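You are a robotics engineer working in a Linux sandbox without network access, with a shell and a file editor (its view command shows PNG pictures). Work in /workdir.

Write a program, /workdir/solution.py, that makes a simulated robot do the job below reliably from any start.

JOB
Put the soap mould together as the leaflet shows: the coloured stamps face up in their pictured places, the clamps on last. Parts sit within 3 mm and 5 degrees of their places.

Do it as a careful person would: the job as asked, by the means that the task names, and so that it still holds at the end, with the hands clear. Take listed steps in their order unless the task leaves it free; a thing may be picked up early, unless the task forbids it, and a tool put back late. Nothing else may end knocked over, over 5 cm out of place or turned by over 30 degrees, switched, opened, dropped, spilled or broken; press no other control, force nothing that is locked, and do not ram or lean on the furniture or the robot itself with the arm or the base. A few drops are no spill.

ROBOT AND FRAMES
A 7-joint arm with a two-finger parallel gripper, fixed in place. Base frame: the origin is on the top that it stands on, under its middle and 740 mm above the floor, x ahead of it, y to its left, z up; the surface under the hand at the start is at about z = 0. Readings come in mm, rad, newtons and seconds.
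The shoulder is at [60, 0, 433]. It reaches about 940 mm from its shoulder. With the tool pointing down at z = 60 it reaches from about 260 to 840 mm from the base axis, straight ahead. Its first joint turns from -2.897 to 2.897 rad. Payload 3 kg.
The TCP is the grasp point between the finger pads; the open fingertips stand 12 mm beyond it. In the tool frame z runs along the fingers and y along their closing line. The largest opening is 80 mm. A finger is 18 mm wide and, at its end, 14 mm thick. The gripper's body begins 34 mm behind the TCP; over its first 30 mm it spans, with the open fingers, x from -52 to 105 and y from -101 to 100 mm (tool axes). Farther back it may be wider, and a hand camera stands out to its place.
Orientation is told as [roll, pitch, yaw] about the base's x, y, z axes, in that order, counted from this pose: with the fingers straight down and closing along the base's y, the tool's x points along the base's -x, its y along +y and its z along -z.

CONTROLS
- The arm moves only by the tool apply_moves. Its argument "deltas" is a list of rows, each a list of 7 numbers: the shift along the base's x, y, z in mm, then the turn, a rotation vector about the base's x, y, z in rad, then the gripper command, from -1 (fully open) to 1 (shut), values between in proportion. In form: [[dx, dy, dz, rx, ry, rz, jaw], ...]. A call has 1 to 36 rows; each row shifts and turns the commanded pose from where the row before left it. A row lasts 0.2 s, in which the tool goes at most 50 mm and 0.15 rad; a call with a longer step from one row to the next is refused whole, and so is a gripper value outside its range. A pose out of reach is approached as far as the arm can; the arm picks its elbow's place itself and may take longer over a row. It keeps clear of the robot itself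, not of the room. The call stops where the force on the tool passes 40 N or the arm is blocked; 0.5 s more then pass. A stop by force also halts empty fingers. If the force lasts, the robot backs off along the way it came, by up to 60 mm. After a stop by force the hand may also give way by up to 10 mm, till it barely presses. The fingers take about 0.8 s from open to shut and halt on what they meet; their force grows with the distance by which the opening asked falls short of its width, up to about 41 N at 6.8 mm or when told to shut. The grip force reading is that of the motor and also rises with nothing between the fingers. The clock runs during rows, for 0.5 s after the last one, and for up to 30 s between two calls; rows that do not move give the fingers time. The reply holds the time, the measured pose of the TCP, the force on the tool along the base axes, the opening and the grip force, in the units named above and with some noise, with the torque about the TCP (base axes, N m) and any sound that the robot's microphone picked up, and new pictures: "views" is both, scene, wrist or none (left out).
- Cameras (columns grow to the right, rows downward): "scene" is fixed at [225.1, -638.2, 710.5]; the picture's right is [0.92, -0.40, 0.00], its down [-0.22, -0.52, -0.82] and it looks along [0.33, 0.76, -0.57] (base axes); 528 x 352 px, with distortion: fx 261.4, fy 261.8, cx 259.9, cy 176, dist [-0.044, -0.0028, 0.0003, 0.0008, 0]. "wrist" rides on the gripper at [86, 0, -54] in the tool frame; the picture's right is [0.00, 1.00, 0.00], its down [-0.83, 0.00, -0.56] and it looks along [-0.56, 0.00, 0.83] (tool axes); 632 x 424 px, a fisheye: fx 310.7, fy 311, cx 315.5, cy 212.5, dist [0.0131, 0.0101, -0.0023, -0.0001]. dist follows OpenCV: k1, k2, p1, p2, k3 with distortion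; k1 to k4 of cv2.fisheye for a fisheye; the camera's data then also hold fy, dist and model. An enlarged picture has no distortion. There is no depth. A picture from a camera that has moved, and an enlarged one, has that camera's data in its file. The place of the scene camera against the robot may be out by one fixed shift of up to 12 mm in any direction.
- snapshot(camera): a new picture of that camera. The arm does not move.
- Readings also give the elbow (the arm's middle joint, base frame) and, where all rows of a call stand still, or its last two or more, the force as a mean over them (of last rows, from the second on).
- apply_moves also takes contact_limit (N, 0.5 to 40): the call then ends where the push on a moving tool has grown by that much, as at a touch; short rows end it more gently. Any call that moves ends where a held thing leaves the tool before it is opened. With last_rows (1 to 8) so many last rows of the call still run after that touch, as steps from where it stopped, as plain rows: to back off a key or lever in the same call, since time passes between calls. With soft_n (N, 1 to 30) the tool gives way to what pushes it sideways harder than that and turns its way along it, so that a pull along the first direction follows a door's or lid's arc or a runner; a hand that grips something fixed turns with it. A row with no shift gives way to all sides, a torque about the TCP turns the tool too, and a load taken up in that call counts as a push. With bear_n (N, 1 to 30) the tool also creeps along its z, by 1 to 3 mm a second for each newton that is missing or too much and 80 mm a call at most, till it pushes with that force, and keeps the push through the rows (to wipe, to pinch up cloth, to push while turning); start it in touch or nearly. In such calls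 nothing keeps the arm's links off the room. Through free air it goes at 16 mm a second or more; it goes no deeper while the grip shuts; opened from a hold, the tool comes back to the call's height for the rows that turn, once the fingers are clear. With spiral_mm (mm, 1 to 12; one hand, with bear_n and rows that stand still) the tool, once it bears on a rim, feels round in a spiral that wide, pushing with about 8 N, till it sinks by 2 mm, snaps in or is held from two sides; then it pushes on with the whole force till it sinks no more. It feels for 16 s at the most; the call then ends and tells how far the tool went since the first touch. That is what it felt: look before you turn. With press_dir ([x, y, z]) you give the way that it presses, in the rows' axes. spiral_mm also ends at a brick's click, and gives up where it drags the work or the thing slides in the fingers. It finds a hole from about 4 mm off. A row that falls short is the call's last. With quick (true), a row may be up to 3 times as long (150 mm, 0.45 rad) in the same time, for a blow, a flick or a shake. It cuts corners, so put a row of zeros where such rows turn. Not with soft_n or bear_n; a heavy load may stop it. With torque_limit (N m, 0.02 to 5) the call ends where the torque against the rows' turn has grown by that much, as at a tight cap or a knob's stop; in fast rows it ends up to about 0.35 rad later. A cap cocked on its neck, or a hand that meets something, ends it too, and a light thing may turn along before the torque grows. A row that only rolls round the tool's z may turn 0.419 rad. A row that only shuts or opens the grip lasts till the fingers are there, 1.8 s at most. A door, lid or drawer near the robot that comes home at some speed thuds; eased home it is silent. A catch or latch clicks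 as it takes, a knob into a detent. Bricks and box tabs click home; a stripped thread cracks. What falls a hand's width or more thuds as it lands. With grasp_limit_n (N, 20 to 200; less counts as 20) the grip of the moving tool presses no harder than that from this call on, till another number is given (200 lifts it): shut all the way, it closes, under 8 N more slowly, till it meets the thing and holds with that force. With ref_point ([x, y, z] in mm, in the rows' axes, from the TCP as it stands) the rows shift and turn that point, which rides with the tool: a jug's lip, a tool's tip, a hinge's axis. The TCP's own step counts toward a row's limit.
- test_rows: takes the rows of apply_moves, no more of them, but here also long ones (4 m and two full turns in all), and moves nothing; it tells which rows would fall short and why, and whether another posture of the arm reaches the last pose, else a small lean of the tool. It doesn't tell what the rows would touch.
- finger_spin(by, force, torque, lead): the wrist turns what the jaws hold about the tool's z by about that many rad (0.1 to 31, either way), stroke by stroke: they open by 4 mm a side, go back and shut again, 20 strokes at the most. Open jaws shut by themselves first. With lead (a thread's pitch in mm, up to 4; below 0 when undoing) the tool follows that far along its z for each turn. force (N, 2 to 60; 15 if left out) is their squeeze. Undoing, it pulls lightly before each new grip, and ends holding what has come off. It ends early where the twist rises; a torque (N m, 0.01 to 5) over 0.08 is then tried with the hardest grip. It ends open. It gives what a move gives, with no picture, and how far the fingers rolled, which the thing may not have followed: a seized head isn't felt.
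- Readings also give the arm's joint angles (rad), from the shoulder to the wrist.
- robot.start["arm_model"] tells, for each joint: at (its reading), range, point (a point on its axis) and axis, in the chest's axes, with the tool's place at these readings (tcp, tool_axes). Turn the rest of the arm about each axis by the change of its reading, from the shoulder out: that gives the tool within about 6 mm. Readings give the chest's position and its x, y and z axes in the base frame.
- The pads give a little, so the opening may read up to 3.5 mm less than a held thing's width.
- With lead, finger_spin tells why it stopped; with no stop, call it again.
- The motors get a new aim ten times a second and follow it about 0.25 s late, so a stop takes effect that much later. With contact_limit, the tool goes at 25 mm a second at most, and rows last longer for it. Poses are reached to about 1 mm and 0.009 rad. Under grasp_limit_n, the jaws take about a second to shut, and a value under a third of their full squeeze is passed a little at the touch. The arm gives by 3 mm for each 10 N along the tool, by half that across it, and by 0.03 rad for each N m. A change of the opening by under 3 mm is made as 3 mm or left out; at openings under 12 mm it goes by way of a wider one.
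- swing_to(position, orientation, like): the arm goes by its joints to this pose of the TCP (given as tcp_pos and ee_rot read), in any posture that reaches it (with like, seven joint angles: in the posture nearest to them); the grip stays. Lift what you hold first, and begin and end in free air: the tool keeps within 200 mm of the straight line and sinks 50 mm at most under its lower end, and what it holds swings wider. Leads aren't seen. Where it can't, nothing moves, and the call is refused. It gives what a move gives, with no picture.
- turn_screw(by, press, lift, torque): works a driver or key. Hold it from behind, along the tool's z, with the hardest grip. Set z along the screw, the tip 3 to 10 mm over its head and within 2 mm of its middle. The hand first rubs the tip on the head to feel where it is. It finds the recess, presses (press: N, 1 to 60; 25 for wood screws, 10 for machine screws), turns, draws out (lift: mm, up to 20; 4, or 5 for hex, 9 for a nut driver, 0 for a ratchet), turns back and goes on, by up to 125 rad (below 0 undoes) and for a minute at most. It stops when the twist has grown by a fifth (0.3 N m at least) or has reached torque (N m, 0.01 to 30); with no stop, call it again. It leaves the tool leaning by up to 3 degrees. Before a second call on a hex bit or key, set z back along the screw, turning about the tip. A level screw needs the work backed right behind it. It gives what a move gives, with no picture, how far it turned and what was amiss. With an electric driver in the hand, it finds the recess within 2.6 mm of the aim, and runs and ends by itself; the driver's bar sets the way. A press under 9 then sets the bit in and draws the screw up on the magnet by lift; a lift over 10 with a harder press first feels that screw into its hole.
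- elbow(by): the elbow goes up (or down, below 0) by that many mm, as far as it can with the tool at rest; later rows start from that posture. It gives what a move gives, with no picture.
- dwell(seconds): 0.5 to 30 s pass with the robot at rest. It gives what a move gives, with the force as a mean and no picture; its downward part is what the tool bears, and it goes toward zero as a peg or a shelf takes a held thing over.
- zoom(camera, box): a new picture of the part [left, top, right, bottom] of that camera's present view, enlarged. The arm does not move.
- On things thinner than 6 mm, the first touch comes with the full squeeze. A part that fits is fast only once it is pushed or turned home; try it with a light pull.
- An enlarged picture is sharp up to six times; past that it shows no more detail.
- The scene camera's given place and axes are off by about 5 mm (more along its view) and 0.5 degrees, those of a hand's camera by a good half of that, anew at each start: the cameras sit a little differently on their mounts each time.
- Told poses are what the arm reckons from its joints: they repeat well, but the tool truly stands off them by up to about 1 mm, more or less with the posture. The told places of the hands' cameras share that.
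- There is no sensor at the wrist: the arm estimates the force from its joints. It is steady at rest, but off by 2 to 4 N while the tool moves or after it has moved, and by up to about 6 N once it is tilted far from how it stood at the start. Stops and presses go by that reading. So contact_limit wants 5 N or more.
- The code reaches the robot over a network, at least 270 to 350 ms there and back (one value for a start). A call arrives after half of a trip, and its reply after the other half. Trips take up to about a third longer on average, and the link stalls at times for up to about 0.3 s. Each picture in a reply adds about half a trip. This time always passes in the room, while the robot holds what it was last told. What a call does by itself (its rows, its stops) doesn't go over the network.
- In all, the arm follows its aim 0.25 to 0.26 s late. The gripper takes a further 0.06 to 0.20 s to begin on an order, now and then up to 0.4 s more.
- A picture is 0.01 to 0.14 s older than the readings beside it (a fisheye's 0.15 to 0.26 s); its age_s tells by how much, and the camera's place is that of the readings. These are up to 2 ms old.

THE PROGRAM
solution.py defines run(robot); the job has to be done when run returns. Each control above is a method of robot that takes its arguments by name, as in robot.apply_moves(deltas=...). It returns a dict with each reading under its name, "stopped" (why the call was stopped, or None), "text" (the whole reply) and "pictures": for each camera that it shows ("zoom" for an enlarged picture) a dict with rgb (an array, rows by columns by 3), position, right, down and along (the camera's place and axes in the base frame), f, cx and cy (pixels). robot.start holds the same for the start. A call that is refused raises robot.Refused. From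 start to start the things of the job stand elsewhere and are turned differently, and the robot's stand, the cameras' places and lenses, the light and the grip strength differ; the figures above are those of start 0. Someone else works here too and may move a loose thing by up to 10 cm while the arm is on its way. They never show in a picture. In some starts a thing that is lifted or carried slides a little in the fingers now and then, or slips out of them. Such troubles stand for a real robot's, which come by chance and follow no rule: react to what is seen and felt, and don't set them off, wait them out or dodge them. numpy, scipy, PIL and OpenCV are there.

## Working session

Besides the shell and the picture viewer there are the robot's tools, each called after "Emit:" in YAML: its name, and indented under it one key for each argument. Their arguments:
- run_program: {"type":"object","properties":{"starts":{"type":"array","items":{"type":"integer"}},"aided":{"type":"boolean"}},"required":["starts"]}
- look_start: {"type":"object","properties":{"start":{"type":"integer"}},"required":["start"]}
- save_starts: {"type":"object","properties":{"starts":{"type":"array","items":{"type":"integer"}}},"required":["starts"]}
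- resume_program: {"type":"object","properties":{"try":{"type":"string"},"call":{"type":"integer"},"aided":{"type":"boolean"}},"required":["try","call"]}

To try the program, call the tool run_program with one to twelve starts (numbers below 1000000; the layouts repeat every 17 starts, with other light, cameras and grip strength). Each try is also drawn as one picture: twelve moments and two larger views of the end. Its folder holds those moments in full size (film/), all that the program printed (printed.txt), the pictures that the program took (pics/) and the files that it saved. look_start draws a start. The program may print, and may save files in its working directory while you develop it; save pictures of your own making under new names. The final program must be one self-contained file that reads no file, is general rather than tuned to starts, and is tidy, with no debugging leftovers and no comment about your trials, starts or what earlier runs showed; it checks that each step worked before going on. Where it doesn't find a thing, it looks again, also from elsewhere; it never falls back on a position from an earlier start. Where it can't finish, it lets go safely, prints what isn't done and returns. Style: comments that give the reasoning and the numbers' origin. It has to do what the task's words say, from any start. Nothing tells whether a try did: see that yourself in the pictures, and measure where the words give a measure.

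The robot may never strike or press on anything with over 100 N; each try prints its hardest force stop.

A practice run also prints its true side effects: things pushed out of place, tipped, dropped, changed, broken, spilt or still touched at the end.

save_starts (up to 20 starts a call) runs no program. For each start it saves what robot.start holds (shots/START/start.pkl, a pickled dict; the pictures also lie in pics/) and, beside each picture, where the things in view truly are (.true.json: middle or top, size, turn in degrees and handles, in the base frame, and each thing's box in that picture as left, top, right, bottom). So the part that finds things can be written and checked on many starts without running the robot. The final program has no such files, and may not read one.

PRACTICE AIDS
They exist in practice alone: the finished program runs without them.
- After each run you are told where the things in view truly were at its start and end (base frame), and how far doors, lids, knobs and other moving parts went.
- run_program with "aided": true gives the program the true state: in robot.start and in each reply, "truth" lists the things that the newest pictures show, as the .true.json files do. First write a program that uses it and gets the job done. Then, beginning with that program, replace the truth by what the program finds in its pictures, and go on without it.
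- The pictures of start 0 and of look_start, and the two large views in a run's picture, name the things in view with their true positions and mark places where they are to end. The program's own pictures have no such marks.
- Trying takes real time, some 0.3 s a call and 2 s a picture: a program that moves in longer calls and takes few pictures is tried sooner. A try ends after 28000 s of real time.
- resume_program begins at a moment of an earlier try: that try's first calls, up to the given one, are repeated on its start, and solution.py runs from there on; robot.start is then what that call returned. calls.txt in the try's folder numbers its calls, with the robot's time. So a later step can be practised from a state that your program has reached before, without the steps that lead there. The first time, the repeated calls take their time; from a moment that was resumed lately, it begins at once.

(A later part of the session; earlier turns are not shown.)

```bash
cd /workdir && cat src/00_head.py src/10_geometry.py src/15_parts.py
```

```text
"""Assembles the soap mould of the leaflet.

Everything is found with the hand camera: box models of the parts are fitted
to the edges in its pictures.  Lengths are in mm, angles in rad, and a pose is
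a 4x4 matrix in the robot's base frame unless its name says otherwise.
"""
import contextlib
import functools
import itertools
import math

import cv2
import numpy as np
from scipy.optimize import least_squares
from scipy.spatial.transform import Rotation

DEG = math.pi / 180


# ---------------------------------------------------------------- geometry

def pose(position=(0, 0, 0), rotation=None):
    result = np.eye(4)
    result[:3, 3] = position
    if rotation is not None:
        result[:3, :3] = rotation
    return result


def turn(axis, angle):
    """Rotation about the x (0), y (1) or z (2) axis."""
    i, j = (axis + 1) % 3, (axis + 2) % 3
    result = np.eye(3)
    result[i, i] = result[j, j] = math.cos(angle)
    result[j, i] = math.sin(angle)
    result[i, j] = -result[j, i]
    return result


def from_rotvec(vector):
    return cv2.Rodrigues(np.asarray(vector, float))[0]


def to_rotvec(rotation):
    return Rotation.from_matrix(rotation).as_rotvec()


def inverse(frame):
    return pose(-frame[:3, :3].T @ frame[:3, 3], frame[:3, :3].T)


def apply(frame, points):
    return np.asarray(points, float) @ frame[:3, :3].T + frame[:3, 3]


def shifted(frame, offset):
    return pose(frame[:3, 3] + offset, frame[:3, :3])


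def nudged(frame, twist):
    """The frame after a shift and a turn given in its own axes."""
    return frame @ pose(twist[:3], from_rotvec(twist[3:]))


def twist_between(start, end):
    step = inverse(start) @ end
    return np.r_[step[:3, 3], to_rotvec(step[:3, :3])]


def yaw_of(frame):
    return math.atan2(frame[1, 0], frame[0, 0])


def wrap(angle):
    return (angle + math.pi) % (2 * math.pi) - math.pi


def unit(vectors):
    return vectors / (np.linalg.norm(vectors, axis=-1, keepdims=True) + 1e-12)


class Boxes:
    """A set of oriented boxes: centres, axes (as columns) and half sizes."""

    def __init__(self, centre=(), axes=(), half=()):
        self.centre = np.asarray(centre, float).reshape(-1, 3)
        self.axes = np.asarray(axes, float).reshape(-1, 3, 3)
        self.half = np.asarray(half, float).reshape(-1, 3)

    @staticmethod
    def spanning(*ranges):
        """Upright boxes, each given as (x0, x1, y0, y1, z0, z1)."""
        ranges = np.array(ranges, float).reshape(-1, 3, 2)
        return Boxes(ranges.mean(2), [np.eye(3)] * len(ranges),
                     abs(ranges[..., 1] - ranges[..., 0]) / 2)

    def __add__(self, other):
        return Boxes(np.r_[self.centre, other.centre], np.r_[self.axes, other.axes],
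                     np.r_[self.half, other.half])

    def __len__(self):
        return len(self.centre)

    def __getitem__(self, chosen):
        return Boxes(self.centre[chosen], self.axes[chosen], self.half[chosen])

    def at(self, frame):
        return Boxes(apply(frame, self.centre), frame[:3, :3] @ self.axes, self.half)

    def grown(self, margin):
        return Boxes(self.centre, self.axes, self.half + margin)

    def cast(self, eye, rays):
        """How far each unit ray goes from the eye before it meets a box."""
        result = np.full(len(rays), np.inf)
        for centre, axes, half in zip(self.centre, self.axes, self.half):
            to_box = centre - eye
            near = np.flatnonzero(to_box @ to_box - (rays @ to_box) ** 2 < half @ half)
            if len(near):
                rate = 1 / (rays[near] @ axes + 1e-12)
                middle, spread = (to_box @ axes) * rate, half * abs(rate)
                enter, leave = (middle - spread).max(1), (middle + spread).min(1)
                result[near] = np.minimum(result[near], np.where((enter < leave) & (leave > 0), enter, np.inf))
        return result

    def hide(self, eye, points):
        """Which of the points lie more than 1 mm behind a box's face, as seen from the eye."""
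        return self.cast(eye, unit(points - eye)) < np.linalg.norm(points - eye, axis=1) - 1

    def gap(self, other, far=60.0):
        """Least distance to the other boxes, by separating axes; below 0 where they overlap."""
        offset = other.centre[None] - self.centre[:, None]
        ours = np.linalg.norm(self.half, axis=1)[:, None]
        outside = abs(np.einsum('ijk,jkl->ijl', offset, other.axes)) - other.half
        i, j = np.nonzero(np.linalg.norm(np.maximum(outside, 0), axis=2) < ours + far)
        if not len(i):
            return far
        a, b = self.axes[i].transpose(0, 2, 1), other.axes[j].transpose(0, 2, 1)
        crossed = np.cross(a[:, :, None], b[:, None]).reshape(-1, 9, 3)
        length = np.linalg.norm(crossed, axis=2, keepdims=True)
        crossed = np.where(length > 1e-3, crossed / np.maximum(length, 1e-3), a[:, :1])
        trial = np.concatenate([a, b, crossed], 1)
        apart = (abs(trial @ offset[i, j][..., None]) - abs(trial @ self.axes[i]) @ self.half[i][..., None]
                 - abs(trial @ other.axes[j]) @ other.half[j][..., None])
        return min(far, apart.max(1).min())


class Shape:
    """A block with rectangular cuts, centred on its own frame.

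    It is divided into cells along all cutting planes; the edges and the
    solid boxes both follow from those cells.
    """

    def __init__(self, size, cuts=(), rounding=0.0, marks=()):
        self.size = np.array(size, float)
        self.rounding = rounding
        self.hull = Boxes([0, 0, 0], np.eye(3), self.size / 2)
        cuts = np.array(cuts, float).reshape(-1, 3, 2)
        planes = [np.unique(np.clip(np.r_[cuts[:, k].ravel(), -999, 999], -half, half).round(3))
                  for k, half in enumerate(self.size / 2)]
        middles = np.stack(np.meshgrid(*[(p[1:] + p[:-1]) / 2 for p in planes], indexing='ij'), -1)
        solid = np.ones(middles.shape[:3], bool)
        for cut in cuts:
            solid &= ~((middles > cut[:, 0]) & (middles < cut[:, 1])).all(-1)
        self._find_edges(planes, solid, marks)
        self._merge_cells(planes, solid)

    def _find_edges(self, planes, solid, marks):
        """An edge runs wherever one or three of the four cells round a grid line are solid."""
        padded, edges = np.pad(solid, 1), []
        for k in range(3):
            u, v = (k + 1) % 3, (k + 2) % 3
            cells = padded.transpose(u, v, k)
            for i, j in np.ndindex(len(planes[u]), len(planes[v])):
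                rounds = [tuple(cells[i:i + 2, j:j + 2, n + 1].ravel()) for n in range(len(planes[k]) - 1)]
                first = 0
                for four, run in itertools.groupby(rounds):
                    last = first + len(list(run))
                    if sum(four) in (1, 3):
                        convex = sum(four) == 1
                        odd = four.index(convex)
                        edge = np.zeros((5, 3))
                        edge[:2, u], edge[:2, v] = planes[u][i], planes[v][j]
                        edge[:2, k] = planes[k][[first, last]]
                        edge[4] = 1 if convex else -1
                        edge[2, u], edge[3, v] = edge[4, 0] * (1 - 2 * np.array(divmod(odd, 2)))
                        edges.append(edge)
                    first = last
        # Marks are printed lines on the top face.
        edges += [[a, b, (0, 0, 1), (0, 0, 1), (0, 0, 0)] for a, b in marks]
        edges = np.array(edges, float)
        self.edge_ends, self.edge_faces, self.edge_sense = edges[:, :2], edges[:, 2:4], edges[:, 4, 0]

    def _merge_cells(self, planes, solid):
        left, ranges = solid.copy(), []
        while left.any():
            low = np.argwhere(left)[0]
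            high = low + 1
            for k in range(3):
                while high[k] < solid.shape[k]:
                    wider = high + np.eye(3, dtype=int)[k]
                    if not solid[tuple(map(slice, low, wider))].all():
                        break
                    high = wider
            left[tuple(map(slice, low, high))] = False
            ranges.append([planes[k][[low[k], high[k]]] for k in range(3)])
        self.boxes = Boxes.spanning(*ranges)

    def corners(self, margin=0.0):
        return np.array(list(itertools.product((-.5, .5), repeat=3))) * (self.size + 2 * margin)

    def patches(self):
        """The hull's +x, +y and +z faces cut into about 90 patches: their middles, face axes and areas."""
        pitch = math.sqrt(self.size @ np.roll(self.size, 1) / 90)
        counts = np.maximum(1, (self.size / pitch).round().astype(int))
        middles, axes, areas = [], [], []
        for k in range(3):
            lines = [((np.arange(n) + .5) / n - .5) * size for n, size in zip(counts, self.size)]
            lines[k] = [self.size[k] / 2]
            face = list(itertools.product(*lines))
            middles += face
            axes += [k] * len(face)
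            areas += [self.size.prod() / self.size[k] / len(face)] * len(face)
        return np.float32(middles), np.array(axes), np.float32(areas)


# ---------------------------------------------------------------- the parts
# Sizes were measured in enlarged pictures.  A part's x runs along its length,
# and its z is up when it sits in the mould.

THROUGH = (-999, 999)
PLAY = 0.4                 # every groove is this much wider than its part, on each side
MOULD_Y = 3.5              # the mould's middle lies behind the base's, away from the label
COLUMN, ROW = 56.0, 38.0   # pockets stand at x = 0 and +-COLUMN, y = +-ROW
SIDE_Y, END_X, CLAMP_X = 80.0, 88.0, 109.0
POCKET_DEPTH, GROOVE_DEPTH = 3.0, 8.0
SIDE_NOTCH, CLAMP_NOTCH = 10.0, 12.0


def slot(middle, width):
    return middle - width / 2 - PLAY, middle + width / 2 + PLAY


def rectangle(x0, x1, y0, y1, z):
    corners = [(x0, y0, z), (x1, y0, z), (x1, y1, z), (x0, y1, z)]
    return list(zip(corners, corners[1:] + corners[:1]))


def rest_shape(kind, length):
    return Shape((100, length, 20), [THROUGH + slot(y, w) + (SLOT_FLOOR - 10, 99) for y, w in SLOTS[kind]], 0.8)


# The rests' slots run along x: (y, thickness of the part that fits).
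SLOTS = {'long rest': ((-96, 12), (-48, 12), (0, 4), (48, 12), (96, 12)),
         'short rest': ((-63, 4), (-21, 4), (21, 12), (63, 12))}
SLOT_FLOOR = 6.0
LABEL = (-50, 50, -104.5, -91.5)
SHAPES = {
    'base': Shape((280, 217, 24),
                  [slot(x, 36.4) + slot(MOULD_Y + y, 56.4) + (12 - POCKET_DEPTH, 99)
                   for x in (-COLUMN, 0, COLUMN) for y in (-ROW, ROW)]
                  + [slot(0, 254) + slot(MOULD_Y + y, 12) + (12 - GROOVE_DEPTH, 99) for y in (-SIDE_Y, SIDE_Y)],
                  0.0, rectangle(*LABEL, 12)),
    'stamp': Shape((56, 36, 11), (), 0.5),      # +x points to the top of its motif
    # The grooves of sides and ends are in the +y face, which looks into the mould.
    'side': Shape((254, 12, 54),
                  [slot(s * END_X, 12) + (1 - PLAY, 99) + THROUGH for s in (-1, 1)]
                  + [slot(s * COLUMN / 2, 4) + (2 - PLAY, 99) + THROUGH for s in (-1, 1)]
                  + [slot(s * CLAMP_X, 12) + THROUGH + (27 - SIDE_NOTCH, 99) for s in (-1, 1)], 0.8),
    'end': Shape((158, 12, 46), [slot(0, 4) + (2 - PLAY, 99) + THROUGH], 0.8),
    'long divider': Shape((172, 4, 46), [slot(s * COLUMN / 2, 4) + THROUGH + (-PLAY, 99) for s in (-1, 1)], 0.8),
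    'short divider': Shape((156, 4, 46), [slot(0, 4) + THROUGH + (-99, PLAY)], 0.8),
    'clamp': Shape((208, 12, 28), [slot(s * SIDE_Y, 12) + THROUGH + (-99, CLAMP_NOTCH - 14) for s in (-1, 1)], 0.8),
    'long rest': rest_shape('long rest', 228),
    'short rest': rest_shape('short rest', 162),
    'leaflet': Shape((420, 1, 303)),
}
# The leaflet's sheet against the middle of its foot line: it leans back by 31 degrees.
LEAFLET_LEAN = pose((0, 78, 135), turn(0, -31 * DEG))
# Its prop comes down 193 mm behind that line; it is drawn thick, since nothing can stand there.
SHAPES['leaflet'].boxes += Boxes.spanning((-212, 212, 165, 200, 0, 190)).at(inverse(LEAFLET_LEAN))
MATERIAL_OF = {'base': 'wood', 'side': 'wood', 'end': 'wood', 'clamp': 'dark', 'long divider': 'white',
               'short divider': 'white', 'long rest': 'rest', 'short rest': 'rest', 'leaflet': 'white'}


class Thing:
    """Something in the room whose pose is known or supposed.  It may ride on the base or the arm."""

    def __init__(self, kind, frame, colour=None):
        self.kind, self.colour = kind, colour
        self.carrier, self.local = None, frame
        self.shape = SHAPES[kind]
        self.material = colour or MATERIAL_OF[kind]

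    @property
    def pose(self):
        return self.local if self.carrier is None else self.carrier.pose @ self.local

    @pose.setter
    def pose(self, frame):
        self.local = frame if self.carrier is None else inverse(self.carrier.pose) @ frame

    def ride(self, carrier):
        frame, self.carrier = self.pose, carrier
        self.pose = frame

    @property
    def name(self):
        return f'{self.colour} {self.kind}' if self.colour else self.kind

    @property
    def boxes(self):
        return self.shape.boxes.at(self.pose)

    @property
    def hull(self):
        return self.shape.hull.at(self.pose)


def boxes_of(things):
    return sum((thing.boxes for thing in things), Boxes())


# For each kind: its way from the first touch to its seat, and how far above the seat it is
# guided well enough to be let go, should the fingers meet a neighbour first.
TRAVEL_IN_SEAT = {'stamp': (POCKET_DEPTH, 0), 'side': (GROOVE_DEPTH, 0), 'end': (46, 0), 'long divider': (46, 0),
                  'short divider': (46, 0), 'clamp': (SIDE_NOTCH + CLAMP_NOTCH, 5)}
WAYS_UP = (turn(1, -math.pi / 2), turn(0, math.pi / 2), np.eye(3))      # these bring a part's x, y or z upward
# Three motifs have a top: it is raised at these points (x, +-y) and flat at those opposite.
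# The rose, the daisy and the waves look the same either way round.
MOTIF_MARKS = {'yellow': ((-7, 9), (-9, 8), (-11, 7.5)),        # the pear's belly
               'green': ((19, 2), (20, 2), (21, 1.8)),          # the sprig's top leaf
               'purple': ((12, 4), (15.5, 4), (19, 4))}         # the lavender's upper blossoms


class Place:
    """A seat in the mould, in the base's frame."""

    def __init__(self, kind, x, y, bottom, yaws, colour=None):
        self.kind, self.colour = kind, colour
        self.depth, self.guided = TRAVEL_IN_SEAT[kind]
        position = (x, MOULD_Y + y, 12 + bottom + SHAPES[kind].size[2] / 2)
        self.poses = [pose(position, turn(2, yaw * DEG)) for yaw in yaws]
        if kind == 'end':                        # its groove runs right through, so either edge may be up
            self.poses.append(self.poses[0] @ pose(rotation=turn(1, math.pi)))
        self.name = f'{colour} {kind}' if colour else kind
        self.part = None


def leaflet_steps():
    """The seats in the leaflet's order, step by step.  Seen from the label, +x is right and +y is back."""
    stamps = [[Place('stamp', x, y, -POCKET_DEPTH, [90] if colour in MOTIF_MARKS else [90, -90], colour)
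               for x, colour in zip((-COLUMN, 0, COLUMN), colours)]
              for y, colours in ((ROW, ('pink', 'orange', 'yellow')), (-ROW, ('green', 'purple', 'blue')))]
    return stamps + [
        [Place('side', 0, s * SIDE_Y, -GROOVE_DEPTH, [90 + s * 90]) for s in (1, -1)],
        [Place('end', s * END_X, 0, 0, [s * 90]) for s in (-1, 1)],
        [Place('long divider', 0, 0, 0, [0, 180])],
        [Place('short divider', s * COLUMN / 2, 0, 0, [90, -90]) for s in (-1, 1)],
        [Place('clamp', s * CLAMP_X, 0, 46 - SIDE_NOTCH - CLAMP_NOTCH, [90, -90]) for s in (-1, 1)]]


# ---------------------------------------------------------------- the hand
# Outline in the tool frame (z along the fingers), from the data sheet and
# from enlarged scene pictures of the hand.

CAMERA_BOX = Boxes([93, 0, -66], turn(1, -34.2 * DEG), [14.5, 15, 14.5])
HAND_BODY = (Boxes.spanning((-21, 21, -101, 101, -48, -34), (-32, 32, -104, 104, -128, -48),
                            (-55, -29, -19, 19, -86, -46), (-46, 46, -94, 46, -200, -113))
             + Boxes([56, 0, -83], turn(1, -23 * DEG), [28, 8, 7]))


def finger_boxes(opening):
    """Pads (18 x 15 mm) and the outward cranks above them."""
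    y = opening / 2
    return Boxes.spanning(*[(-x, x, s * (y + y0), s * (y + y1), z0, z1) for s in (-1, 1)
                            for x, y0, y1, z0, z1 in ((9, 0, 15, -7, 12), (9.5, 6, 21, -16, -7),
                                                      (10.5, 10, 27, -34, -16))])


STAND = Boxes.spanning((-200, 146, -130, 215, 64, 100),          # the plate that carries the robot
                       (-195, -135, 142, 202, 100, 1000))        # its pole
# The robot's foot: four crossed boxes make an octagon round the first joint, as wide as the arm keeps off it.
FOOT = Boxes([[60, 0, 270]] * 4, [turn(2, k * 45 * DEG) for k in range(4)], [[90, 37, 170]] * 4)
```

```bash
cd /workdir && cat src/20_vision.py src/25_search.py
```

```text
# ---------------------------------------------------------------- pictures

class Camera:
    """How a camera truly sits against its told place, in its own axes."""

    def __init__(self):
        self.offset = np.eye(4)
        self.table = None                        # the table's colour as this camera sees it


class View:
    """One picture, with the means to project into it."""

    def __init__(self, picture, camera, screen=None):
        self.camera, self.lens, self.rgb = camera, picture, picture['rgb']
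        self.screen = screen or Boxes()          # parts of the robot that stand in the picture
        left, _, right = np.linalg.svd(np.array([picture[k] for k in ('right', 'down', 'along')], float).T)
        self.told = pose(picture['position'], left @ right)
        self.error = np.eye(4)                   # what the arm's reckoning is off by, for this picture
        # Logarithms make an edge in shade as strong as one in the light.
        self.log = np.log(cv2.GaussianBlur(self.rgb.astype(np.float32), (0, 0), 0.7) + 20)

    @property
    def frame(self):
        return self.told @ self.error @ self.camera.offset

    @property
    def eye(self):
        return self.frame[:3, 3]

    def project(self, points):
        """Pixel positions; points outside the lens's field get positions outside the picture."""
        local = apply(inverse(self.frame), points)
        x, y, z = local[..., 0], local[..., 1], local[..., 2]
        model, k = self.lens.get('model'), self.lens.get('dist')
        side = np.hypot(x, y) + 1e-9
        if model == 'fisheye':
            angle = np.arctan2(side, z)
            square = np.minimum(angle, 1.3) ** 2
            scale = angle * (1 + square * (k[0] + square * (k[1] + square * (k[2] + square * k[3])))) / side
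            scale = np.where(angle < 1.1, scale, 10 / side)     # the picture's corners are black
            x, y = x * scale, y * scale
        else:
            z = np.maximum(z, side / 3)
            x, y = x / z, y / z
            if model == 'radial':
                square = np.minimum(x * x + y * y, 2.5)
                scale = 1 + square * (k[0] + square * (k[1] + square * k[4]))
                x, y = (x * scale + 2 * k[2] * x * y + k[3] * (square + 2 * x * x),
                        y * scale + 2 * k[3] * x * y + k[2] * (square + 2 * y * y))
        # A plain picture's cx and cy count from its corner, an enlarged one's from its first pixel's middle.
        return np.stack([self.lens['f'] * x + self.lens['cx'],
                         self.lens.get('fy', self.lens['f']) * y + self.lens['cy']], -1) - (.5 if model else 0)

    def holds(self, pixels, margin=2):
        height, width = self.rgb.shape[:2]
        return ((pixels > margin) & (pixels < np.array([width, height]) - 1 - margin)).all(-1)

    def shows(self, points, blockers):
        seen = self.holds(self.project(points))
        seen[seen] = ~(blockers + self.screen).hide(self.eye, points[seen])
        return seen


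def sample(image, pixels):
    """Bilinear values of an image at an array of pixel positions."""
    flat = pixels.reshape(-1, 2).astype(np.float32)
    count = len(flat)
    rows = np.zeros((count // 1024 + 1, 1024, 2), np.float32)      # remap takes no very long rows
    rows.reshape(-1, 2)[:count] = flat
    values = cv2.remap(image, rows, None, cv2.INTER_LINEAR, borderMode=cv2.BORDER_REPLICATE)
    return values.reshape((-1,) + image.shape[2:])[:count].reshape(pixels.shape[:-1] + image.shape[2:])


# ---------------------------------------------------------------- colours
# A colour is (log red - log green, log green - log blue, log green).  Counted from the table's
# colour it hardly depends on the light or the camera.  For each material: middle and spread.
MATERIALS = {
    'table': ((0, 0, -.1), (.02, .035, .35)),
    'wood': ((.15, .02, -.4), (.03, .045, .3)),
    'rest': ((.08, -.03, -.7), (.025, .04, .25)),
    'dark': ((.07, -.1, -.9), (.03, .05, .25)),
    'white': ((-.1, -.26, -.05), (.04, .07, .35)),
    'pink': ((.3, -.46, -.25), (.1, .08, .35)),
    'orange': ((.35, .23, -.3), (.06, .11, .35)),
    'yellow': ((0, .48, .1), (.04, .16, .35)),
    'green': ((-.48, -.02, 0), (.12, .08, .35)),
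    'purple': ((.07, -.74, -.5), (.06, .12, .35)),
    'blue': ((-.45, -.64, -.3), (.12, .1, .35)),
}
# Shade makes the three browns look like each other: (material, what it may look like, how likely).
SHADED = (('wood', 'rest', .7), ('wood', 'dark', .45), ('rest', 'dark', .7), ('dark', 'rest', .6))


def colours_of(log):
    return np.stack([log[..., 0] - log[..., 1], log[..., 1] - log[..., 2], log[..., 1]], -1)


def table_colour(views):
    """The commonest warm colour in the pictures; floor, walls and paper are greyer than that."""
    colours = np.concatenate([colours_of(view.log[::4, ::4]).reshape(-1, 3) for view in views])
    colours = colours[colours[:, 1] > .23]
    counts, reds, greens = np.histogram2d(colours[:, 0], colours[:, 1], 60, [(-.15, .45), (.2, .8)])
    i, j = np.unravel_index(cv2.GaussianBlur(counts, (0, 0), 1.5).argmax(), counts.shape)
    near = np.hypot(colours[:, 0] - reds[i] - .005, colours[:, 1] - greens[j] - .005) < .04
    return np.median(colours[near], 0)


def likenesses(log, table):
    """For each material, how well (0 to 1) it explains the pixels against the material that does so best."""
    colours = colours_of(log) - table
    misfit = {name: (((colours - np.float32(middle)) / np.float32(spread)) ** 2).sum(-1)
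              for name, (middle, spread) in MATERIALS.items()}
    least = np.minimum(np.min(list(misfit.values()), 0), 12)     # beyond 3.5 sigma it is none of them
    plain = {name: np.exp(.5 * (least - value)) for name, value in misfit.items()}
    result = dict(plain)
    for name, other, chance in SHADED:
        result[name] = np.maximum(result[name], chance * plain[other])
    return result


# ---------------------------------------------------------------- fitting models to edges

EDGE_STEP = 0.5        # px between the samples of a profile across an edge
EDGE_FLOOR = 0.011     # log contrast per px that grain and wood figure reach by themselves


class EdgeProbe:
    """Contrast profiles across the edges that one view should show of one thing."""

    def __init__(self, thing, view, blockers, reach, spacing=9):
        self.thing, self.view = thing, view
        self.count = 0
        points, along, edge = self._choose_points(blockers, spacing)
        if not len(points):
            return
        self.count, self.points, self.edge = len(points), points, edge
        world = apply(thing.pose, points)
        self.pixels = view.project(world)
        slopes = np.stack([view.project(world + .1 * axis) - self.pixels for axis in np.eye(3)], -1) / .1
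        tangent = unit((slopes @ (along @ thing.pose[:3, :3].T)[..., None])[..., 0])
        self.normal = tangent[:, ::-1] * [1, -1]
        self.slope = (self.normal[:, None] @ slopes)[:, 0]           # px across the edge per mm
        self.scale = np.linalg.norm(self.slope, axis=1)
        # From close by a rounded edge is many pixels wide, so it is sampled more coarsely.
        self.step = EDGE_STEP * np.clip(self.scale / 3, 1, 4)[:, None]
        span = math.ceil(np.clip(np.median((reach * self.scale + 1.5) / self.step[:, 0]), 6, 120))
        self.offsets = np.arange(-span, span + 1) * self.step
        across = np.arange(-span - 3, span + 4) * self.step
        grid = (self.pixels[:, None, None] + across[:, :, None, None] * self.normal[:, None, None]
                + np.linspace(-.4, .4, 5)[:, None] * spacing * tangent[:, None, None])
        profile = sample(view.log, grid).mean(2)
        profile = (profile[:, :-2] + 2 * profile[:, 1:-1] + profile[:, 2:]) / 4
        change = (profile[:, 4:] - profile[:, :-4]) / (4 * EDGE_STEP)
        # Wood on wood often differs in hue alone, so hue counts double.
        grey = change.mean(2, keepdims=True)
        self.contrast = np.sqrt(grey[..., 0] ** 2 + 4 * ((change - grey) ** 2).mean(2))
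        # A stamp's own edges have its colour on one side; those of its pocket, close by, have not.
        self.own = np.ones(self.contrast.shape)
        if thing.colour:
            like = likenesses(profile, view.camera.table)[thing.colour]
            self.own = .15 + .85 * np.maximum(like[:, 4:], like[:, :-4])
        # The points of one edge share their errors, so a long edge counts as a few only.
        self.share = 1 / np.sqrt(np.maximum(1, np.bincount(edge)[edge] / 3))

    def _choose_points(self, blockers, spacing):
        shape, frame, view = self.thing.shape, self.thing.pose, self.view
        eye = apply(inverse(frame), view.eye)
        start, end = shape.edge_ends[:, 0], shape.edge_ends[:, 1]
        length = np.linalg.norm(end - start, axis=1)
        direction = (end - start) / length[:, None]
        nearest = start + direction * np.clip(((eye - start) * direction).sum(1), 0, length)[:, None]
        step = np.maximum(np.linalg.norm(nearest - eye, axis=1), 40) * spacing / view.lens['f']
        counts = np.maximum(1, ((length - 2 * shape.rounding) / step).astype(int))
        edge = np.repeat(np.arange(len(counts)), counts)
        part = (np.arange(len(edge)) - (np.cumsum(counts) - counts)[edge] + .5) / counts[edge]
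        points = start[edge] + (end - start)[edge] * part[:, None]
        along, faces, sense = direction[edge], shape.edge_faces[edge], shape.edge_sense[edge]
        to_eye = unit(eye - points)
        facing = (faces @ to_eye[..., None])[..., 0]
        sideways = np.linalg.norm(np.cross(to_eye, along), axis=1)
        pixel_length = length[edge] * sideways * view.lens['f'] / np.linalg.norm(eye - points, axis=1)
        keep = (np.where(sense > 0, facing.max(1) > .05, facing.min(1) > .15)
                & (sideways > .25) & (pixel_length > .8 * spacing))
        # A rounded edge shows where the sight line grazes it, or else along its crown.
        crown = unit(faces.sum(1))
        graze = unit(np.cross(to_eye, along))
        graze *= np.sign((graze * crown).sum(1))[:, None]
        outward = np.where((facing.min(1) < .05)[:, None], graze, crown)
        clear = points + .4 * crown
        points = points + shape.rounding * (sense > 0)[:, None] * (outward - faces.sum(1))
        keep[keep] = view.holds(view.project(apply(frame, points[keep])), 5)
        keep[keep] = view.shows(apply(frame, clear[keep]), blockers + self.thing.boxes)
        return points[keep], along[keep], edge[keep]

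    def jacobian(self, frame, world):
        """Pixels across each edge per twist of a frame that carries the points."""
        slope = self.slope @ frame[:3, :3]
        return np.c_[slope, np.cross(apply(inverse(frame), world), slope)]

    def peaks(self, count=4):
        """Offsets and strengths (0 to 1) of the clearest steps in each profile."""
        before, middle, after = self.contrast[:, :-2], self.contrast[:, 1:-1], self.contrast[:, 2:]
        height = ((middle >= before) & (middle > after) & (middle > EDGE_FLOOR)) * middle * self.own[:, 1:-1]
        best = np.argsort(-height, axis=1)[:, :count]
        fraction = (before - after) / (2 * np.minimum(before - 2 * middle + after, -1e-9))
        offset = np.take_along_axis(self.offsets[:, 1:-1] + self.step * fraction.clip(-1, 1), best, 1)
        height = np.take_along_axis(height, best, 1)
        # Sharpening rings a strong edge with weak ones; they count for little.
        return offset, height / (height + 2 * EDGE_FLOOR) * np.sqrt(height / (height[:, :1] + 1e-9))


class Unknown:
    """A pose that a fit may change, and how far (one sigma for each twist axis) it may be off."""

    def __init__(self, owner, field, sigma):
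        self.owner, self.field, self.sigma = owner, field, np.maximum(sigma, 1e-6)
        self.prior = self.value

    @property
    def value(self):
        return getattr(self.owner, self.field)

    def move(self, twist):
        setattr(self.owner, self.field, nudged(self.value, twist))


def fit(things, views, unknowns, others=(), reaches=(4, 1.5, .8)):
    """Moves the unknowns till the things' edges lie on those in the views.

    reaches: how far (mm) to search for the edges, round by round.  Returns the last probes.
    """
    index = {id(unknown.owner): 6 * n for n, unknown in enumerate(unknowns)}
    stiffness = np.concatenate([unknown.sigma for unknown in unknowns]) ** -2.0
    probes = []
    for reach in reaches:
        probes = []
        for thing in things:
            blockers = boxes_of(t for t in (*things, *others) if t is not thing)
            probes += [EdgeProbe(thing, view, blockers, reach) for view in views]
        probes = [probe for probe in probes if probe.count]
        if not probes:
            break
        rows = []
        for probe in probes:
            world, view = apply(probe.thing.pose, probe.points), probe.view
            block = np.zeros((probe.count, len(stiffness)))
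            moving = [(thing, thing.pose, 1) for thing in (probe.thing, probe.thing.carrier) if thing]
            for owner, frame, sign in moving + [(view.camera, view.frame, -1), (view, view.told @ view.error, -1)]:
                if id(owner) in index:
                    block[:, index[id(owner)]:index[id(owner)] + 6] = sign * probe.jacobian(frame, world)
            rows.append(block)
        jacobian = np.concatenate(rows)
        offset, strength = (np.concatenate(part) for part in zip(*(probe.peaks() for probe in probes)))
        scale = np.concatenate([probe.scale for probe in probes])
        share = np.concatenate([probe.share for probe in probes])
        noise = np.hypot(.35, .12 * scale)             # px: the picture's and the model's own error
        drift = np.concatenate([twist_between(unknown.prior, unknown.value) for unknown in unknowns])
        twist = np.zeros(len(stiffness))
        # The gate narrows step by step, so that each point settles on the step that agrees with the rest.
        for gate in np.geomspace(reach / 2, reach / 12, 10):
            width = np.hypot(gate * scale, noise)[:, None]
            miss = offset - (jacobian @ twist)[:, None]
            belief = strength * np.exp(-.5 * (miss / width) ** 2)
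            best = belief.argmax(1)[:, None]
            weight = np.take_along_axis(belief, best, 1)[:, 0] * share / noise ** 2
            target = np.take_along_axis(offset, best, 1)[:, 0]
            twist = np.linalg.solve(jacobian.T @ (weight[:, None] * jacobian) + np.diag(stiffness),
                                    jacobian.T @ (weight * target) - stiffness * drift)
        for n, unknown in enumerate(unknowns):
            unknown.move(twist[6 * n:6 * n + 6])
        miss = offset - (jacobian @ twist)[:, None]
        agreed = (strength * (abs(miss) < 2.5 * noise[:, None])).max(1)
        best = (strength * np.exp(-.5 * (miss / (2 * noise[:, None])) ** 2)).argmax(1)[:, None]
        bounds = np.cumsum([probe.count for probe in probes])[:-1]
        for probe, part, left in zip(probes, np.split(agreed, bounds),
                                     np.split(np.take_along_axis(miss, best, 1)[:, 0], bounds)):
            probe.agreed, probe.miss = part, left
    return probes


def agreement(thing, probes):
    """The share (0 to 1) of the thing's visible edges that a fit has found."""
    probes = [probe for probe in probes if probe.thing is thing]
    if sum(probe.count for probe in probes) < 8:
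        return 0.0
    # Each direction of edges has a say of its own: else the long ones would outvote a plank's ends.
    direction = np.concatenate([abs(np.diff(thing.shape.edge_ends[probe.edge], axis=1)[:, 0]).argmax(1) for probe in probes])
    share = np.concatenate([probe.share for probe in probes])
    return np.average(np.concatenate([probe.agreed for probe in probes]),
                      weights=share / np.sqrt(np.bincount(direction, share)[direction] + 3))


def refine(thing, views, others, reaches, shift, spin, lift=.5, tilt=.003):
    """Fits one thing and returns the agreement.  The sigmas are sideways, about the upright, upward and about the level."""
    up = abs(thing.pose[2, :3]) > .7
    unknown = Unknown(thing, 'local', np.r_[np.where(up, lift, shift), np.where(up, spin, tilt)])
    return agreement(thing, fit([thing], views, [unknown], others, reaches))


# ---------------------------------------------------------------- motifs

MOTIF_CONTRAST = .07   # half of what the faintest motif shows against its face


def paleness(stamp, view, points):
    """The raised motif is paler than the stamp's face, in light and shade alike."""
    on_top = np.c_[points, np.full(len(points), np.sign(stamp.pose[2, 2]) * stamp.shape.size[2] / 2)]
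    values = sample(view.log, view.project(apply(stamp.pose, on_top)))
    return values.min(1) - values.max(1)


def turn_to_motif(stamp, view):
    """Turns the model of a flat-lying stamp so that its motif is where the picture shows it."""
    field = np.array(list(itertools.product(np.arange(-20, 21), np.arange(-12, 13))))
    plain = np.percentile(paleness(stamp, view, field), [40, 94])
    face_up = plain[1] - plain[0] > MOTIF_CONTRAST
    if face_up != (stamp.pose[2, 2] > 0):
        stamp.pose = stamp.pose @ pose(rotation=turn(0, math.pi))
    if face_up and stamp.colour in MOTIF_MARKS:
        marks = np.array([(x + dx, s * y) for x, y in MOTIF_MARKS[stamp.colour] for s in (-1, 1) for dx in (-1, 0, 1)])
        if paleness(stamp, view, marks).mean() < paleness(stamp, view, -marks).mean():
            stamp.pose = stamp.pose @ pose(rotation=turn(2, math.pi))


# ---------------------------------------------------------------- searching by colour

class Sketch:
    """A view resampled on a grid of directions, beside what the known things should look like in it.

    Where a material explains the picture better than the known things do, something
    unknown of that material stands in the line of sight.
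    """
    FOCUS, SHAPE = 150, (232, 340)           # stereographic, at about half the picture's resolution
    MIDDLE = np.array([169.5, 115.5], np.float32)

    def __init__(self, view):
        self.view, self.frame = view, view.frame
        self.eye = self.frame[:3, 3]
        flat = (np.argwhere(np.ones(self.SHAPE))[:, ::-1] - self.MIDDLE) / self.FOCUS
        square = (flat ** 2).sum(1, keepdims=True)
        self.rays = np.c_[4 * flat, 4 - square] / (4 + square) @ self.frame[:3, :3].T
        pixels = view.project(self.eye + 100 * self.rays)
        self.like = likenesses(sample(view.log, pixels), view.camera.table)
        # What is outside the picture, or behind the hand, is hidden at no distance.
        self.sight = np.where(view.holds(pixels) & np.isinf(view.screen.cast(self.eye, self.rays)),
                              (STAND + FOOT).cast(self.eye, self.rays), 0)
        self.depth = self.agreed = self.owner = None

    def draw(self, outline, things):
        """Begins anew from the table.  NaN stands for a background of unknown colour."""
        to_table = -self.eye[2] / np.minimum(self.rays[:, 2], -1e-6)
        on_table = (inside(outline, self.eye + to_table[:, None] * self.rays) > 0) & (to_table < self.sight)
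        self.depth = np.minimum(to_table, self.sight)
        self.agreed = np.where(on_table, self.like['table'], np.nan)
        self.owner = np.zeros(len(self.rays), np.int64)
        for thing in things:
            self.add(thing)

    def add(self, thing):
        near = np.arange(len(self.rays))
        if thing.kind != 'leaflet':
            near = near[thing.hull.cast(self.eye, self.rays) < self.depth]
        depth = thing.boxes.cast(self.eye, self.rays[near])
        depth, near = depth[depth < self.depth[near]], near[depth < self.depth[near]]
        self.depth[near], self.owner[near] = depth, id(thing)
        self.agreed[near] = np.nan if thing.kind == 'leaflet' else self.like[thing.material][near]

    def gain(self, material):
        """From -1 to 1: how much better the material explains each direction than the known things do."""
        like = self.like[material]
        gain = np.where(np.isnan(self.agreed), np.minimum(like - .5, 0), like - self.agreed)
        return cv2.GaussianBlur(np.float32(gain).reshape(self.SHAPE), (0, 0), .8).ravel()

    def find(self, local):
        """For points in the camera's axes: their directions' indices, their distances, and whether they can be seen."""
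        distance = np.sqrt(np.einsum('...k,...k', local, local))
        scale = 2 * self.FOCUS / (local[..., 2] + distance + 1e-3)
        column, row = (np.clip(local[..., k] * scale + self.MIDDLE[k] + .5, 0, self.SHAPE[1 - k] - 1).astype(np.int32)
                       for k in (0, 1))
        index = row * self.SHAPE[1] + column
        return index, distance, distance < self.depth[index] + 4


def inside(outline, points):
    """How far points lie within a convex outline whose corners run anticlockwise."""
    inward = unit(np.roll(outline, -1, 0) - outline)[:, ::-1] * [-1, 1]
    return (np.asarray(points)[..., :2] @ inward.T - (outline * inward).sum(1)).min(-1)


class Lattice:
    """Points over a part of the table, at the heights where things may be."""
    PITCH = 6

    def __init__(self, sketches, low, high, heights=(4, 10, 20, 32, 44, 58, 74)):
        axes = [np.arange(a, b, self.PITCH) for a, b in zip(low, high)]
        self.points = np.float32(np.stack(np.meshgrid(*axes, heights, indexing='ij'), -1))
        self.sketches = sketches
        self.lookups = [sketch.find(np.float32(apply(inverse(sketch.frame), self.points)))[:2] for sketch in sketches]

    def mean(self, maps, doubt):
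        """The maps' mean over the sketches that see each point; nearer ones count more, and few are doubted."""
        total = weights = 0
        for sketch, (index, distance), values in zip(self.sketches, self.lookups, maps):
            weight = (distance < sketch.depth[index] + 4) * np.minimum(450 / distance, 1) ** 2
            total, weights = total + weight * values[index], weights + weight
        return np.float32(total / (weights + doubt))


def silhouette_gain(shape, rotations, positions, sketches, gains):
    """For many poses of a shape: the gain summed over its visible faces, and their area (mm2)."""
    middles, axes, areas = shape.patches
    total = seen = 0
    for sketch, gain in zip(sketches, gains):
        to_camera = sketch.frame[:3, :3]
        turned, shifts = np.float32(to_camera.T @ rotations), np.float32((positions - sketch.eye) @ to_camera)
        eye = -(shifts[:, None] @ turned)[:, 0]
        # Of two opposite faces, the one towards the eye is taken.
        points = np.where(axes[:, None] == np.arange(3), np.sign(eye)[:, None] * middles, middles)
        index, distance, visible = sketch.find(points @ turned.transpose(0, 2, 1) + shifts[:, None])
        area = visible * areas * np.maximum(abs(eye) - shape.size / 2, 0)[:, axes] / distance
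        total, seen = total + (area * gain[index]).sum(1), seen + area.sum(1)
    return total, seen


def hunt(kind, seeds, sketches, gains, random):
    """The poses of a thing, over the seed points, whose silhouettes gain most; the best level one first.

    Thousands of random poses are scored, and the best of them are improved by ever smaller random steps.
    Parts may lie any way up, and aslant; the other things stand as they do.
    """
    shape, is_part = SHAPES[kind], kind in TRAVEL_IN_SEAT
    ways = np.array(WAYS_UP if is_part else [LEAFLET_LEAN[:3, :3] if kind == 'leaflet' else np.eye(3)])
    count = 4000 if is_part else 1500
    aslant = is_part & (random.random(count) < .4)
    aloft = aslant | (is_part & (random.random(count) < .4))

    def vary(rotations, positions, spin, tilt):
        tilts = random.normal(size=(len(positions), 3)) * tilt[:, None]
        rotations = Rotation.from_rotvec(np.outer(spin, [0, 0, 1])).as_matrix() @ rotations
        return rotations @ Rotation.from_rotvec(tilts).as_matrix()

    def score(rotations, positions, aloft):
        floor = abs(rotations[:, 2]) @ shape.size / 2
        positions[:, 2] = np.where(aloft, np.maximum(positions[:, 2], floor), floor)
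        return silhouette_gain(shape, rotations, positions, sketches, gains)[0]

    positions = seeds[random.integers(len(seeds), size=count)].astype(float)
    rotations = vary(ways[random.integers(len(ways), size=count)], positions, random.uniform(0, 2 * math.pi, count), aslant * .3)
    positions -= (rotations @ (random.uniform(-.4, .4, (count, 3)) * shape.size)[..., None])[..., 0]
    scores = score(rotations, positions, aloft)
    best = np.concatenate([np.flatnonzero(group)[np.argsort(-scores[group])[:14]] for group in (~aloft, aloft & ~aslant, aslant)])
    rotations, positions, scores, aslant, aloft = (array[best] for array in (rotations, positions, scores, aslant, aloft))
    parents, lever = np.repeat(np.arange(len(best)), 16), np.linalg.norm(shape.size) / 3
    for step in np.geomspace(10, 1, 18):
        # Each trial changes only some of the pose, and a long thing shifts and rolls more along itself.
        chosen = random.random((len(parents), 5)) < .5
        shift = random.normal(size=(len(parents), 3)) * chosen[:, :3] * step * np.clip(shape.size / 80, .6, 2)
        moved = positions[parents] + (rotations[parents] @ shift[..., None])[..., 0]
        turned = vary(rotations[parents], moved, random.normal(size=len(parents)) * chosen[:, 3] * step / lever,
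                      aslant[parents] * chosen[:, 4] * step / lever)
        rolls = random.normal(size=len(parents)) * aslant[parents] * (random.random(len(parents)) < .4) * step / 30
        turned = turned @ Rotation.from_rotvec(np.outer(rolls, [1, 0, 0])).as_matrix()
        trial = score(turned, moved, aloft[parents])
        winner = trial.reshape(len(best), -1).argmax(1) + 16 * np.arange(len(best))
        better = trial[winner] > scores
        for array, new in ((rotations, turned), (positions, moved), (scores, trial)):
            array[better] = new[winner[better]]
    return [(scores[k], pose(positions[k], rotations[k]))
            for group in (~aloft, aloft & ~aslant, aslant) if group.any() for k in [np.where(group, scores, -np.inf).argmax()]]
```

```bash
cd /workdir && cat src/27_room.py
```

```text
# ---------------------------------------------------------------- the room

STAMP_COLOURS = ('pink', 'orange', 'yellow', 'green', 'purple', 'blue')
WANTED = ([('stamp', colour) for colour in STAMP_COLOURS] + [('long divider', None)]
          + [(kind, None) for kind in ('side', 'short divider', 'end', 'clamp') for _ in range(2)])
LOOK_ALIKES = (('long divider', 'short divider'), ('side', 'end'))
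HALF_TURNS = [np.eye(3)] + [turn(axis, math.pi) for axis in range(3)]
FOUND = .2             # the least product of the two shares of evidence for a thing to count as seen


def weigh(thing, views, others, reaches, unknown):
    """Fits a supposed thing to the views and returns how well it is borne out."""
    edges, colour = evidence(thing, views, others, fit([thing], views, [unknown], others, reaches))
    return edges * colour


def reconsider(part, view, others):
    """Fits a part anew to a close view: shifted along itself, turned over, and as its like of another length.

    Returns the best of these, as a new thing, with its score.
    """
    def best_of(trials, reaches):
        scores = [weigh(trial, [view], others, reaches, level_unknown(trial, 5, .04, 3, .05))
                  * length_agrees(trial, [view], others) for trial in trials]
        return trials[np.argmax(scores)], max(scores)

    kinds = next((pair for pair in LOOK_ALIKES if part.kind in pair), [part.kind])
    trials = []
    for kind in kinds:
        slack = abs(SHAPES[kind].size[0] - part.shape.size[0]) / 2 or 10
        trials += [Thing(kind, nudged(part.pose, [x, 0, 0, 0, 0, 0]), part.colour) for x in (0, -slack, slack)]
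    best, score = best_of(trials, (10, 5, 2.5, 1.2))
    if best.kind == 'stamp':
        return best, score
    return best_of([Thing(best.kind, best.pose @ pose(rotation=half)) for half in HALF_TURNS], (3, 1.5, 1))


def corners_of(shape, margin=0.0):
    return np.array(list(itertools.product((-.5, .5), repeat=3))) * (shape.size + 2 * margin)


def calibrate(base, views, others):
    """Finds how the camera truly sits, from views of the base with the hand turned in different ways.

    The mount is off by several mm, more than the base's edges lie apart.  So the base is first
    found in each view by itself, and the mount that makes those places agree starts the joint fit.
    """
    camera, corners, sightings = views[0].camera, corners_of(base.shape), []
    for view in views:
        trials = [Thing('base', nudged(base.pose, [x, y, 0, 0, 0, 0])) for x, y in ((0, 0), (6, 6), (-6, 6), (6, -6), (-6, -6))]
        scores = [weigh(trial, [view], others, (10, 5, 2.5, 1.2), Unknown(trial, 'local', [8, 8, 8, .01, .01, .01]))
                  for trial in trials]
        sightings.append((view.told, apply(inverse(view.frame) @ trials[np.argmax(scores)].pose, corners)))
    mount_sigma = np.array([3, 3, 4, .007, .007, .007])
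    x0, y0, yaw0 = *base.pose[:2, 3], yaw_of(base.pose)

    def poses(values):
        x, y, yaw = values[6:]
        return nudged(np.eye(4), values[:6] * mount_sigma), pose((x0 + x, y0 + y, 12), turn(2, yaw0 + yaw * DEG))

    def misses(values):
        mount, place = poses(values)
        return np.r_[np.ravel([apply(told @ mount, seen) - apply(place, corners) for told, seen in sightings]), values[:6]]

    mount = Unknown(camera, 'offset', mount_sigma)
    camera.offset, base.pose = poses(least_squares(misses, np.zeros(9), loss='soft_l1').x)
    place = level_unknown(base, 10, .02, .05, .0005)
    errors = [Unknown(view, 'error', [.3, .3, .3, .0007, .0007, .0007]) for view in views]
    return evidence(base, views, others, fit([base], views, [mount, place] + errors, others, (2, 1.2, .8)))[0]


class Room:
    """What is known of the table and the things on it."""

    def __init__(self):
        self.things = []
        self.outline = None
        self.walls = Boxes()

    def all(self, kind):
        return [thing for thing in self.things if thing.kind == kind]

    def loose(self, kind, colour=None):
        return [thing for thing in self.all(kind) if thing.colour == colour and thing.carrier is None]

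    def without(self, *things):
        return [thing for thing in self.things if thing not in things]

    @property
    def missing(self):
        left = list(WANTED)
        for thing in self.things:
            if (thing.kind, thing.colour) in left:
                left.remove((thing.kind, thing.colour))
        return left

    def inside(self, point):
        """How far a point lies within the table's edge."""
        return cv2.pointPolygonTest(self.outline, (float(point[0]), float(point[1])), True)

    def find_table(self, views):
        area = Area(SHOULDER[:2] - 1100, SHOULDER[:2] + 1100)
        top = np.uint8(np.nan_to_num(area.belief(views, 'table', 0)) > .4)
        count, labels = cv2.connectedComponents(cv2.morphologyEx(top, cv2.MORPH_OPEN, np.ones((7, 7))))
        near = np.linalg.norm(area.xy - SHOULDER[:2], axis=-1) < 450
        ours = 1 + np.bincount(labels[near], minlength=count + 1)[1:].argmax()
        self.outline = cv2.approxPolyDP(cv2.convexHull(np.float32(area.xy[labels == ours])), 8, True)
        # Any edge that is too far off for the robot to stand at may have a wall just behind it.
        corners = self.outline[:, 0].astype(float)
        self.walls = Boxes()
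        for a, b in zip(corners, np.roll(corners, -1, 0)):
            frame = pose([*(a + b) / 2, 0], turn(2, math.atan2(*(b - a)[::-1])))
            if apply(inverse(frame), SHOULDER)[1] > 450:
                reach = np.linalg.norm(b - a) / 2
                self.walls += Boxes.spanning((-reach, reach, -200, -15, -100, 1500)).at(frame)

    def area(self):
        corners = self.outline[:, 0]
        return Area(np.maximum(corners.min(0) - 20, SHOULDER[:2] - 1050), np.minimum(corners.max(0) + 20, SHOULDER[:2] + 1050))

    def find_leaflet(self, views):
        """Its foot is the near edge of the one large white patch on the table."""
        area = self.area()
        on_table = cv2.erode(area.mask(self.outline[:, 0]), np.ones((21, 21))) > 0
        white = np.where(on_table, area.belief(views, 'white', 10), np.nan)
        white = cv2.morphologyEx(np.nan_to_num(white, nan=.35), cv2.MORPH_CLOSE, np.ones((25, 25)))
        best = FOUND
        for x, y, yaw, _ in area.rectangles(white, 425, 40, 5):
            if math.cos(yaw + math.pi / 2 - polar((x, y))[1]) < 0:
                yaw += math.pi
            leaflet = Thing('leaflet', pose((x, y, 0), turn(2, yaw)) @ pose((0, -20, 0)) @ LEAFLET_LEAN)
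            score = weigh(leaflet, best_views(leaflet, views, [], 4), [], (20, 10, 5),
                          Unknown(leaflet, 'local', [15, 15, 8, .01, .03, .05]))
            if score > best:
                best, self.things = score, self.without(*self.all('leaflet')) + [leaflet]

    def find_base(self, views):
        """Returns the base's pose, or None."""
        area, others = self.area(), self.all('leaflet')
        belief = area.belief(views, 'wood', 22, boxes_of(self.all('leaflet')))
        # Closing fills the dark grooves and the label.
        belief = cv2.morphologyEx(np.nan_to_num(belief, nan=.6), cv2.MORPH_CLOSE, np.ones((11, 11)))
        best, found = FOUND, None
        for (x, y, yaw, _), half in itertools.product(area.rectangles(belief, 280, 217, 2), (0, math.pi)):
            base = Thing('base', pose((x, y, 12), turn(2, yaw + half)))
            score = weigh(base, best_views(base, views, others, 4), others, (8, 4, 2), level_unknown(base, 6, .03))
            if score > best:
                best, found = score, base.pose
        return found

    def find_rests(self, views, area):
        """A rest is largely hidden by what stands in it, so those parts suggest where it is, too."""
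        belief = area.belief(views, 'rest', 20, boxes_of(self.all('leaflet')))
        for kind, slots in SLOTS.items():
            if self.all(kind):
                continue
            frames = [pose((x, y, 10), turn(2, yaw + quarter * math.pi / 2))
                      for x, y, yaw, _ in area.rectangles(belief, SHAPES[kind].size[1], 100, 2) for quarter in (1, 3)]
            for part in self.loose(kind.replace('rest', 'divider')):
                frames += [pose((*part.pose[:2, 3], 10), turn(2, yaw_of(part.pose) + half * math.pi)) @ pose((0, -y, 0))
                           for y, thickness in slots if thickness == 4 for half in (0, 1)]
            trials = []
            for frame in frames:
                rest = Thing(kind, frame)
                score = weigh(rest, best_views(rest, views, self.things, 3), self.things, (10, 4, 2),
                              level_unknown(rest, 10, .04))
                if rest.boxes.gap(boxes_of(self.things)) > -5:
                    trials.append((score, rest))
            score, rest = max(trials, key=lambda trial: trial[0], default=(0, None))
            if score > FOUND / 2:
                self.things.append(rest)

    def find_parts(self, views, area, floors, ways):
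        """Looks for the missing parts on floors of these heights, with these of their axes pointing up."""
        trials, missing = [], self.missing
        for (kind, colour), floor, up in itertools.product(dict.fromkeys(missing), floors, ways):
            rotation = (turn(1, -math.pi / 2), turn(0, math.pi / 2), np.eye(3))[up]
            extent = abs(rotation) @ SHAPES[kind].size
            belief = self._footprints(views, area, colour or MATERIAL_OF[kind], floor, extent[2])
            for x, y, yaw, outline in area.rectangles(belief, max(extent[:2]), min(extent[:2]),
                                                      missing.count((kind, colour)) + 2):
                yaw += math.pi / 2 * (extent[1] > extent[0])
                part = Thing(kind, pose((x, y, floor + extent[2] / 2), turn(2, yaw) @ rotation), colour)
                if self.inside((x, y)) > -10:
                    chosen = best_views(part, views, self.things, 3)
                    score = weigh(part, chosen, self.things, (10, 5, 2.5, 1.5), level_unknown(part, 6, .03, 4, .02))
                    trials.append((score * outline * length_agrees(part, chosen, self.things), score, part))
        for _, score, part in sorted(trials, key=lambda trial: -trial[0]):
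            if score > FOUND and (part.kind, part.colour) in self.missing and part.hull.gap(boxes_of(self.things)) > -4:
                self.things.append(part)

    def forget_what_has_gone(self, view):
        """Drops the loose things that the view ought to show and does not."""
        for thing in [t for t in self.things if t.carrier is None and t.kind not in ('base', 'leaflet')]:
            others = self.without(thing)
            points = apply(thing.pose, thing.shape.points * 1.02)
            points = points[points[:, 2] > points[:, 2].max() - 3]
            if (view.shows(points, boxes_of(others) + STAND + FOOT).mean() > .6
                    and np.linalg.norm(view.eye - thing.pose[:3, 3]) < 420):
                trial = Thing(thing.kind, thing.pose, thing.colour)
                if weigh(trial, [view], others, (8, 4, 2), level_unknown(trial, 5, .03, 3, .02)) < FOUND / 3:
                    self.things.remove(thing)

    def _footprints(self, views, area, material, floor, height):
        """Belief that a column of the material stands on each cell, where no known thing does."""
        blockers = boxes_of(self.all('leaflet'))
        belief = area.belief(views, material, floor + height - 2, blockers)
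        if height > 20:
            # Seen aslant, a face looks like more top; but only the true top has the material below it, too.
            belief *= .5 + .5 * np.nan_to_num(area.belief(views, material, floor + height * .35, blockers), nan=1)
        for thing in self.things:
            corners = apply(thing.pose, corners_of(thing.shape, 2))
            if corners[:, 2].max() > floor + height or (thing.kind == 'base' and floor < 12):
                belief[area.mask(corners) > 0] = 0
        return belief
```

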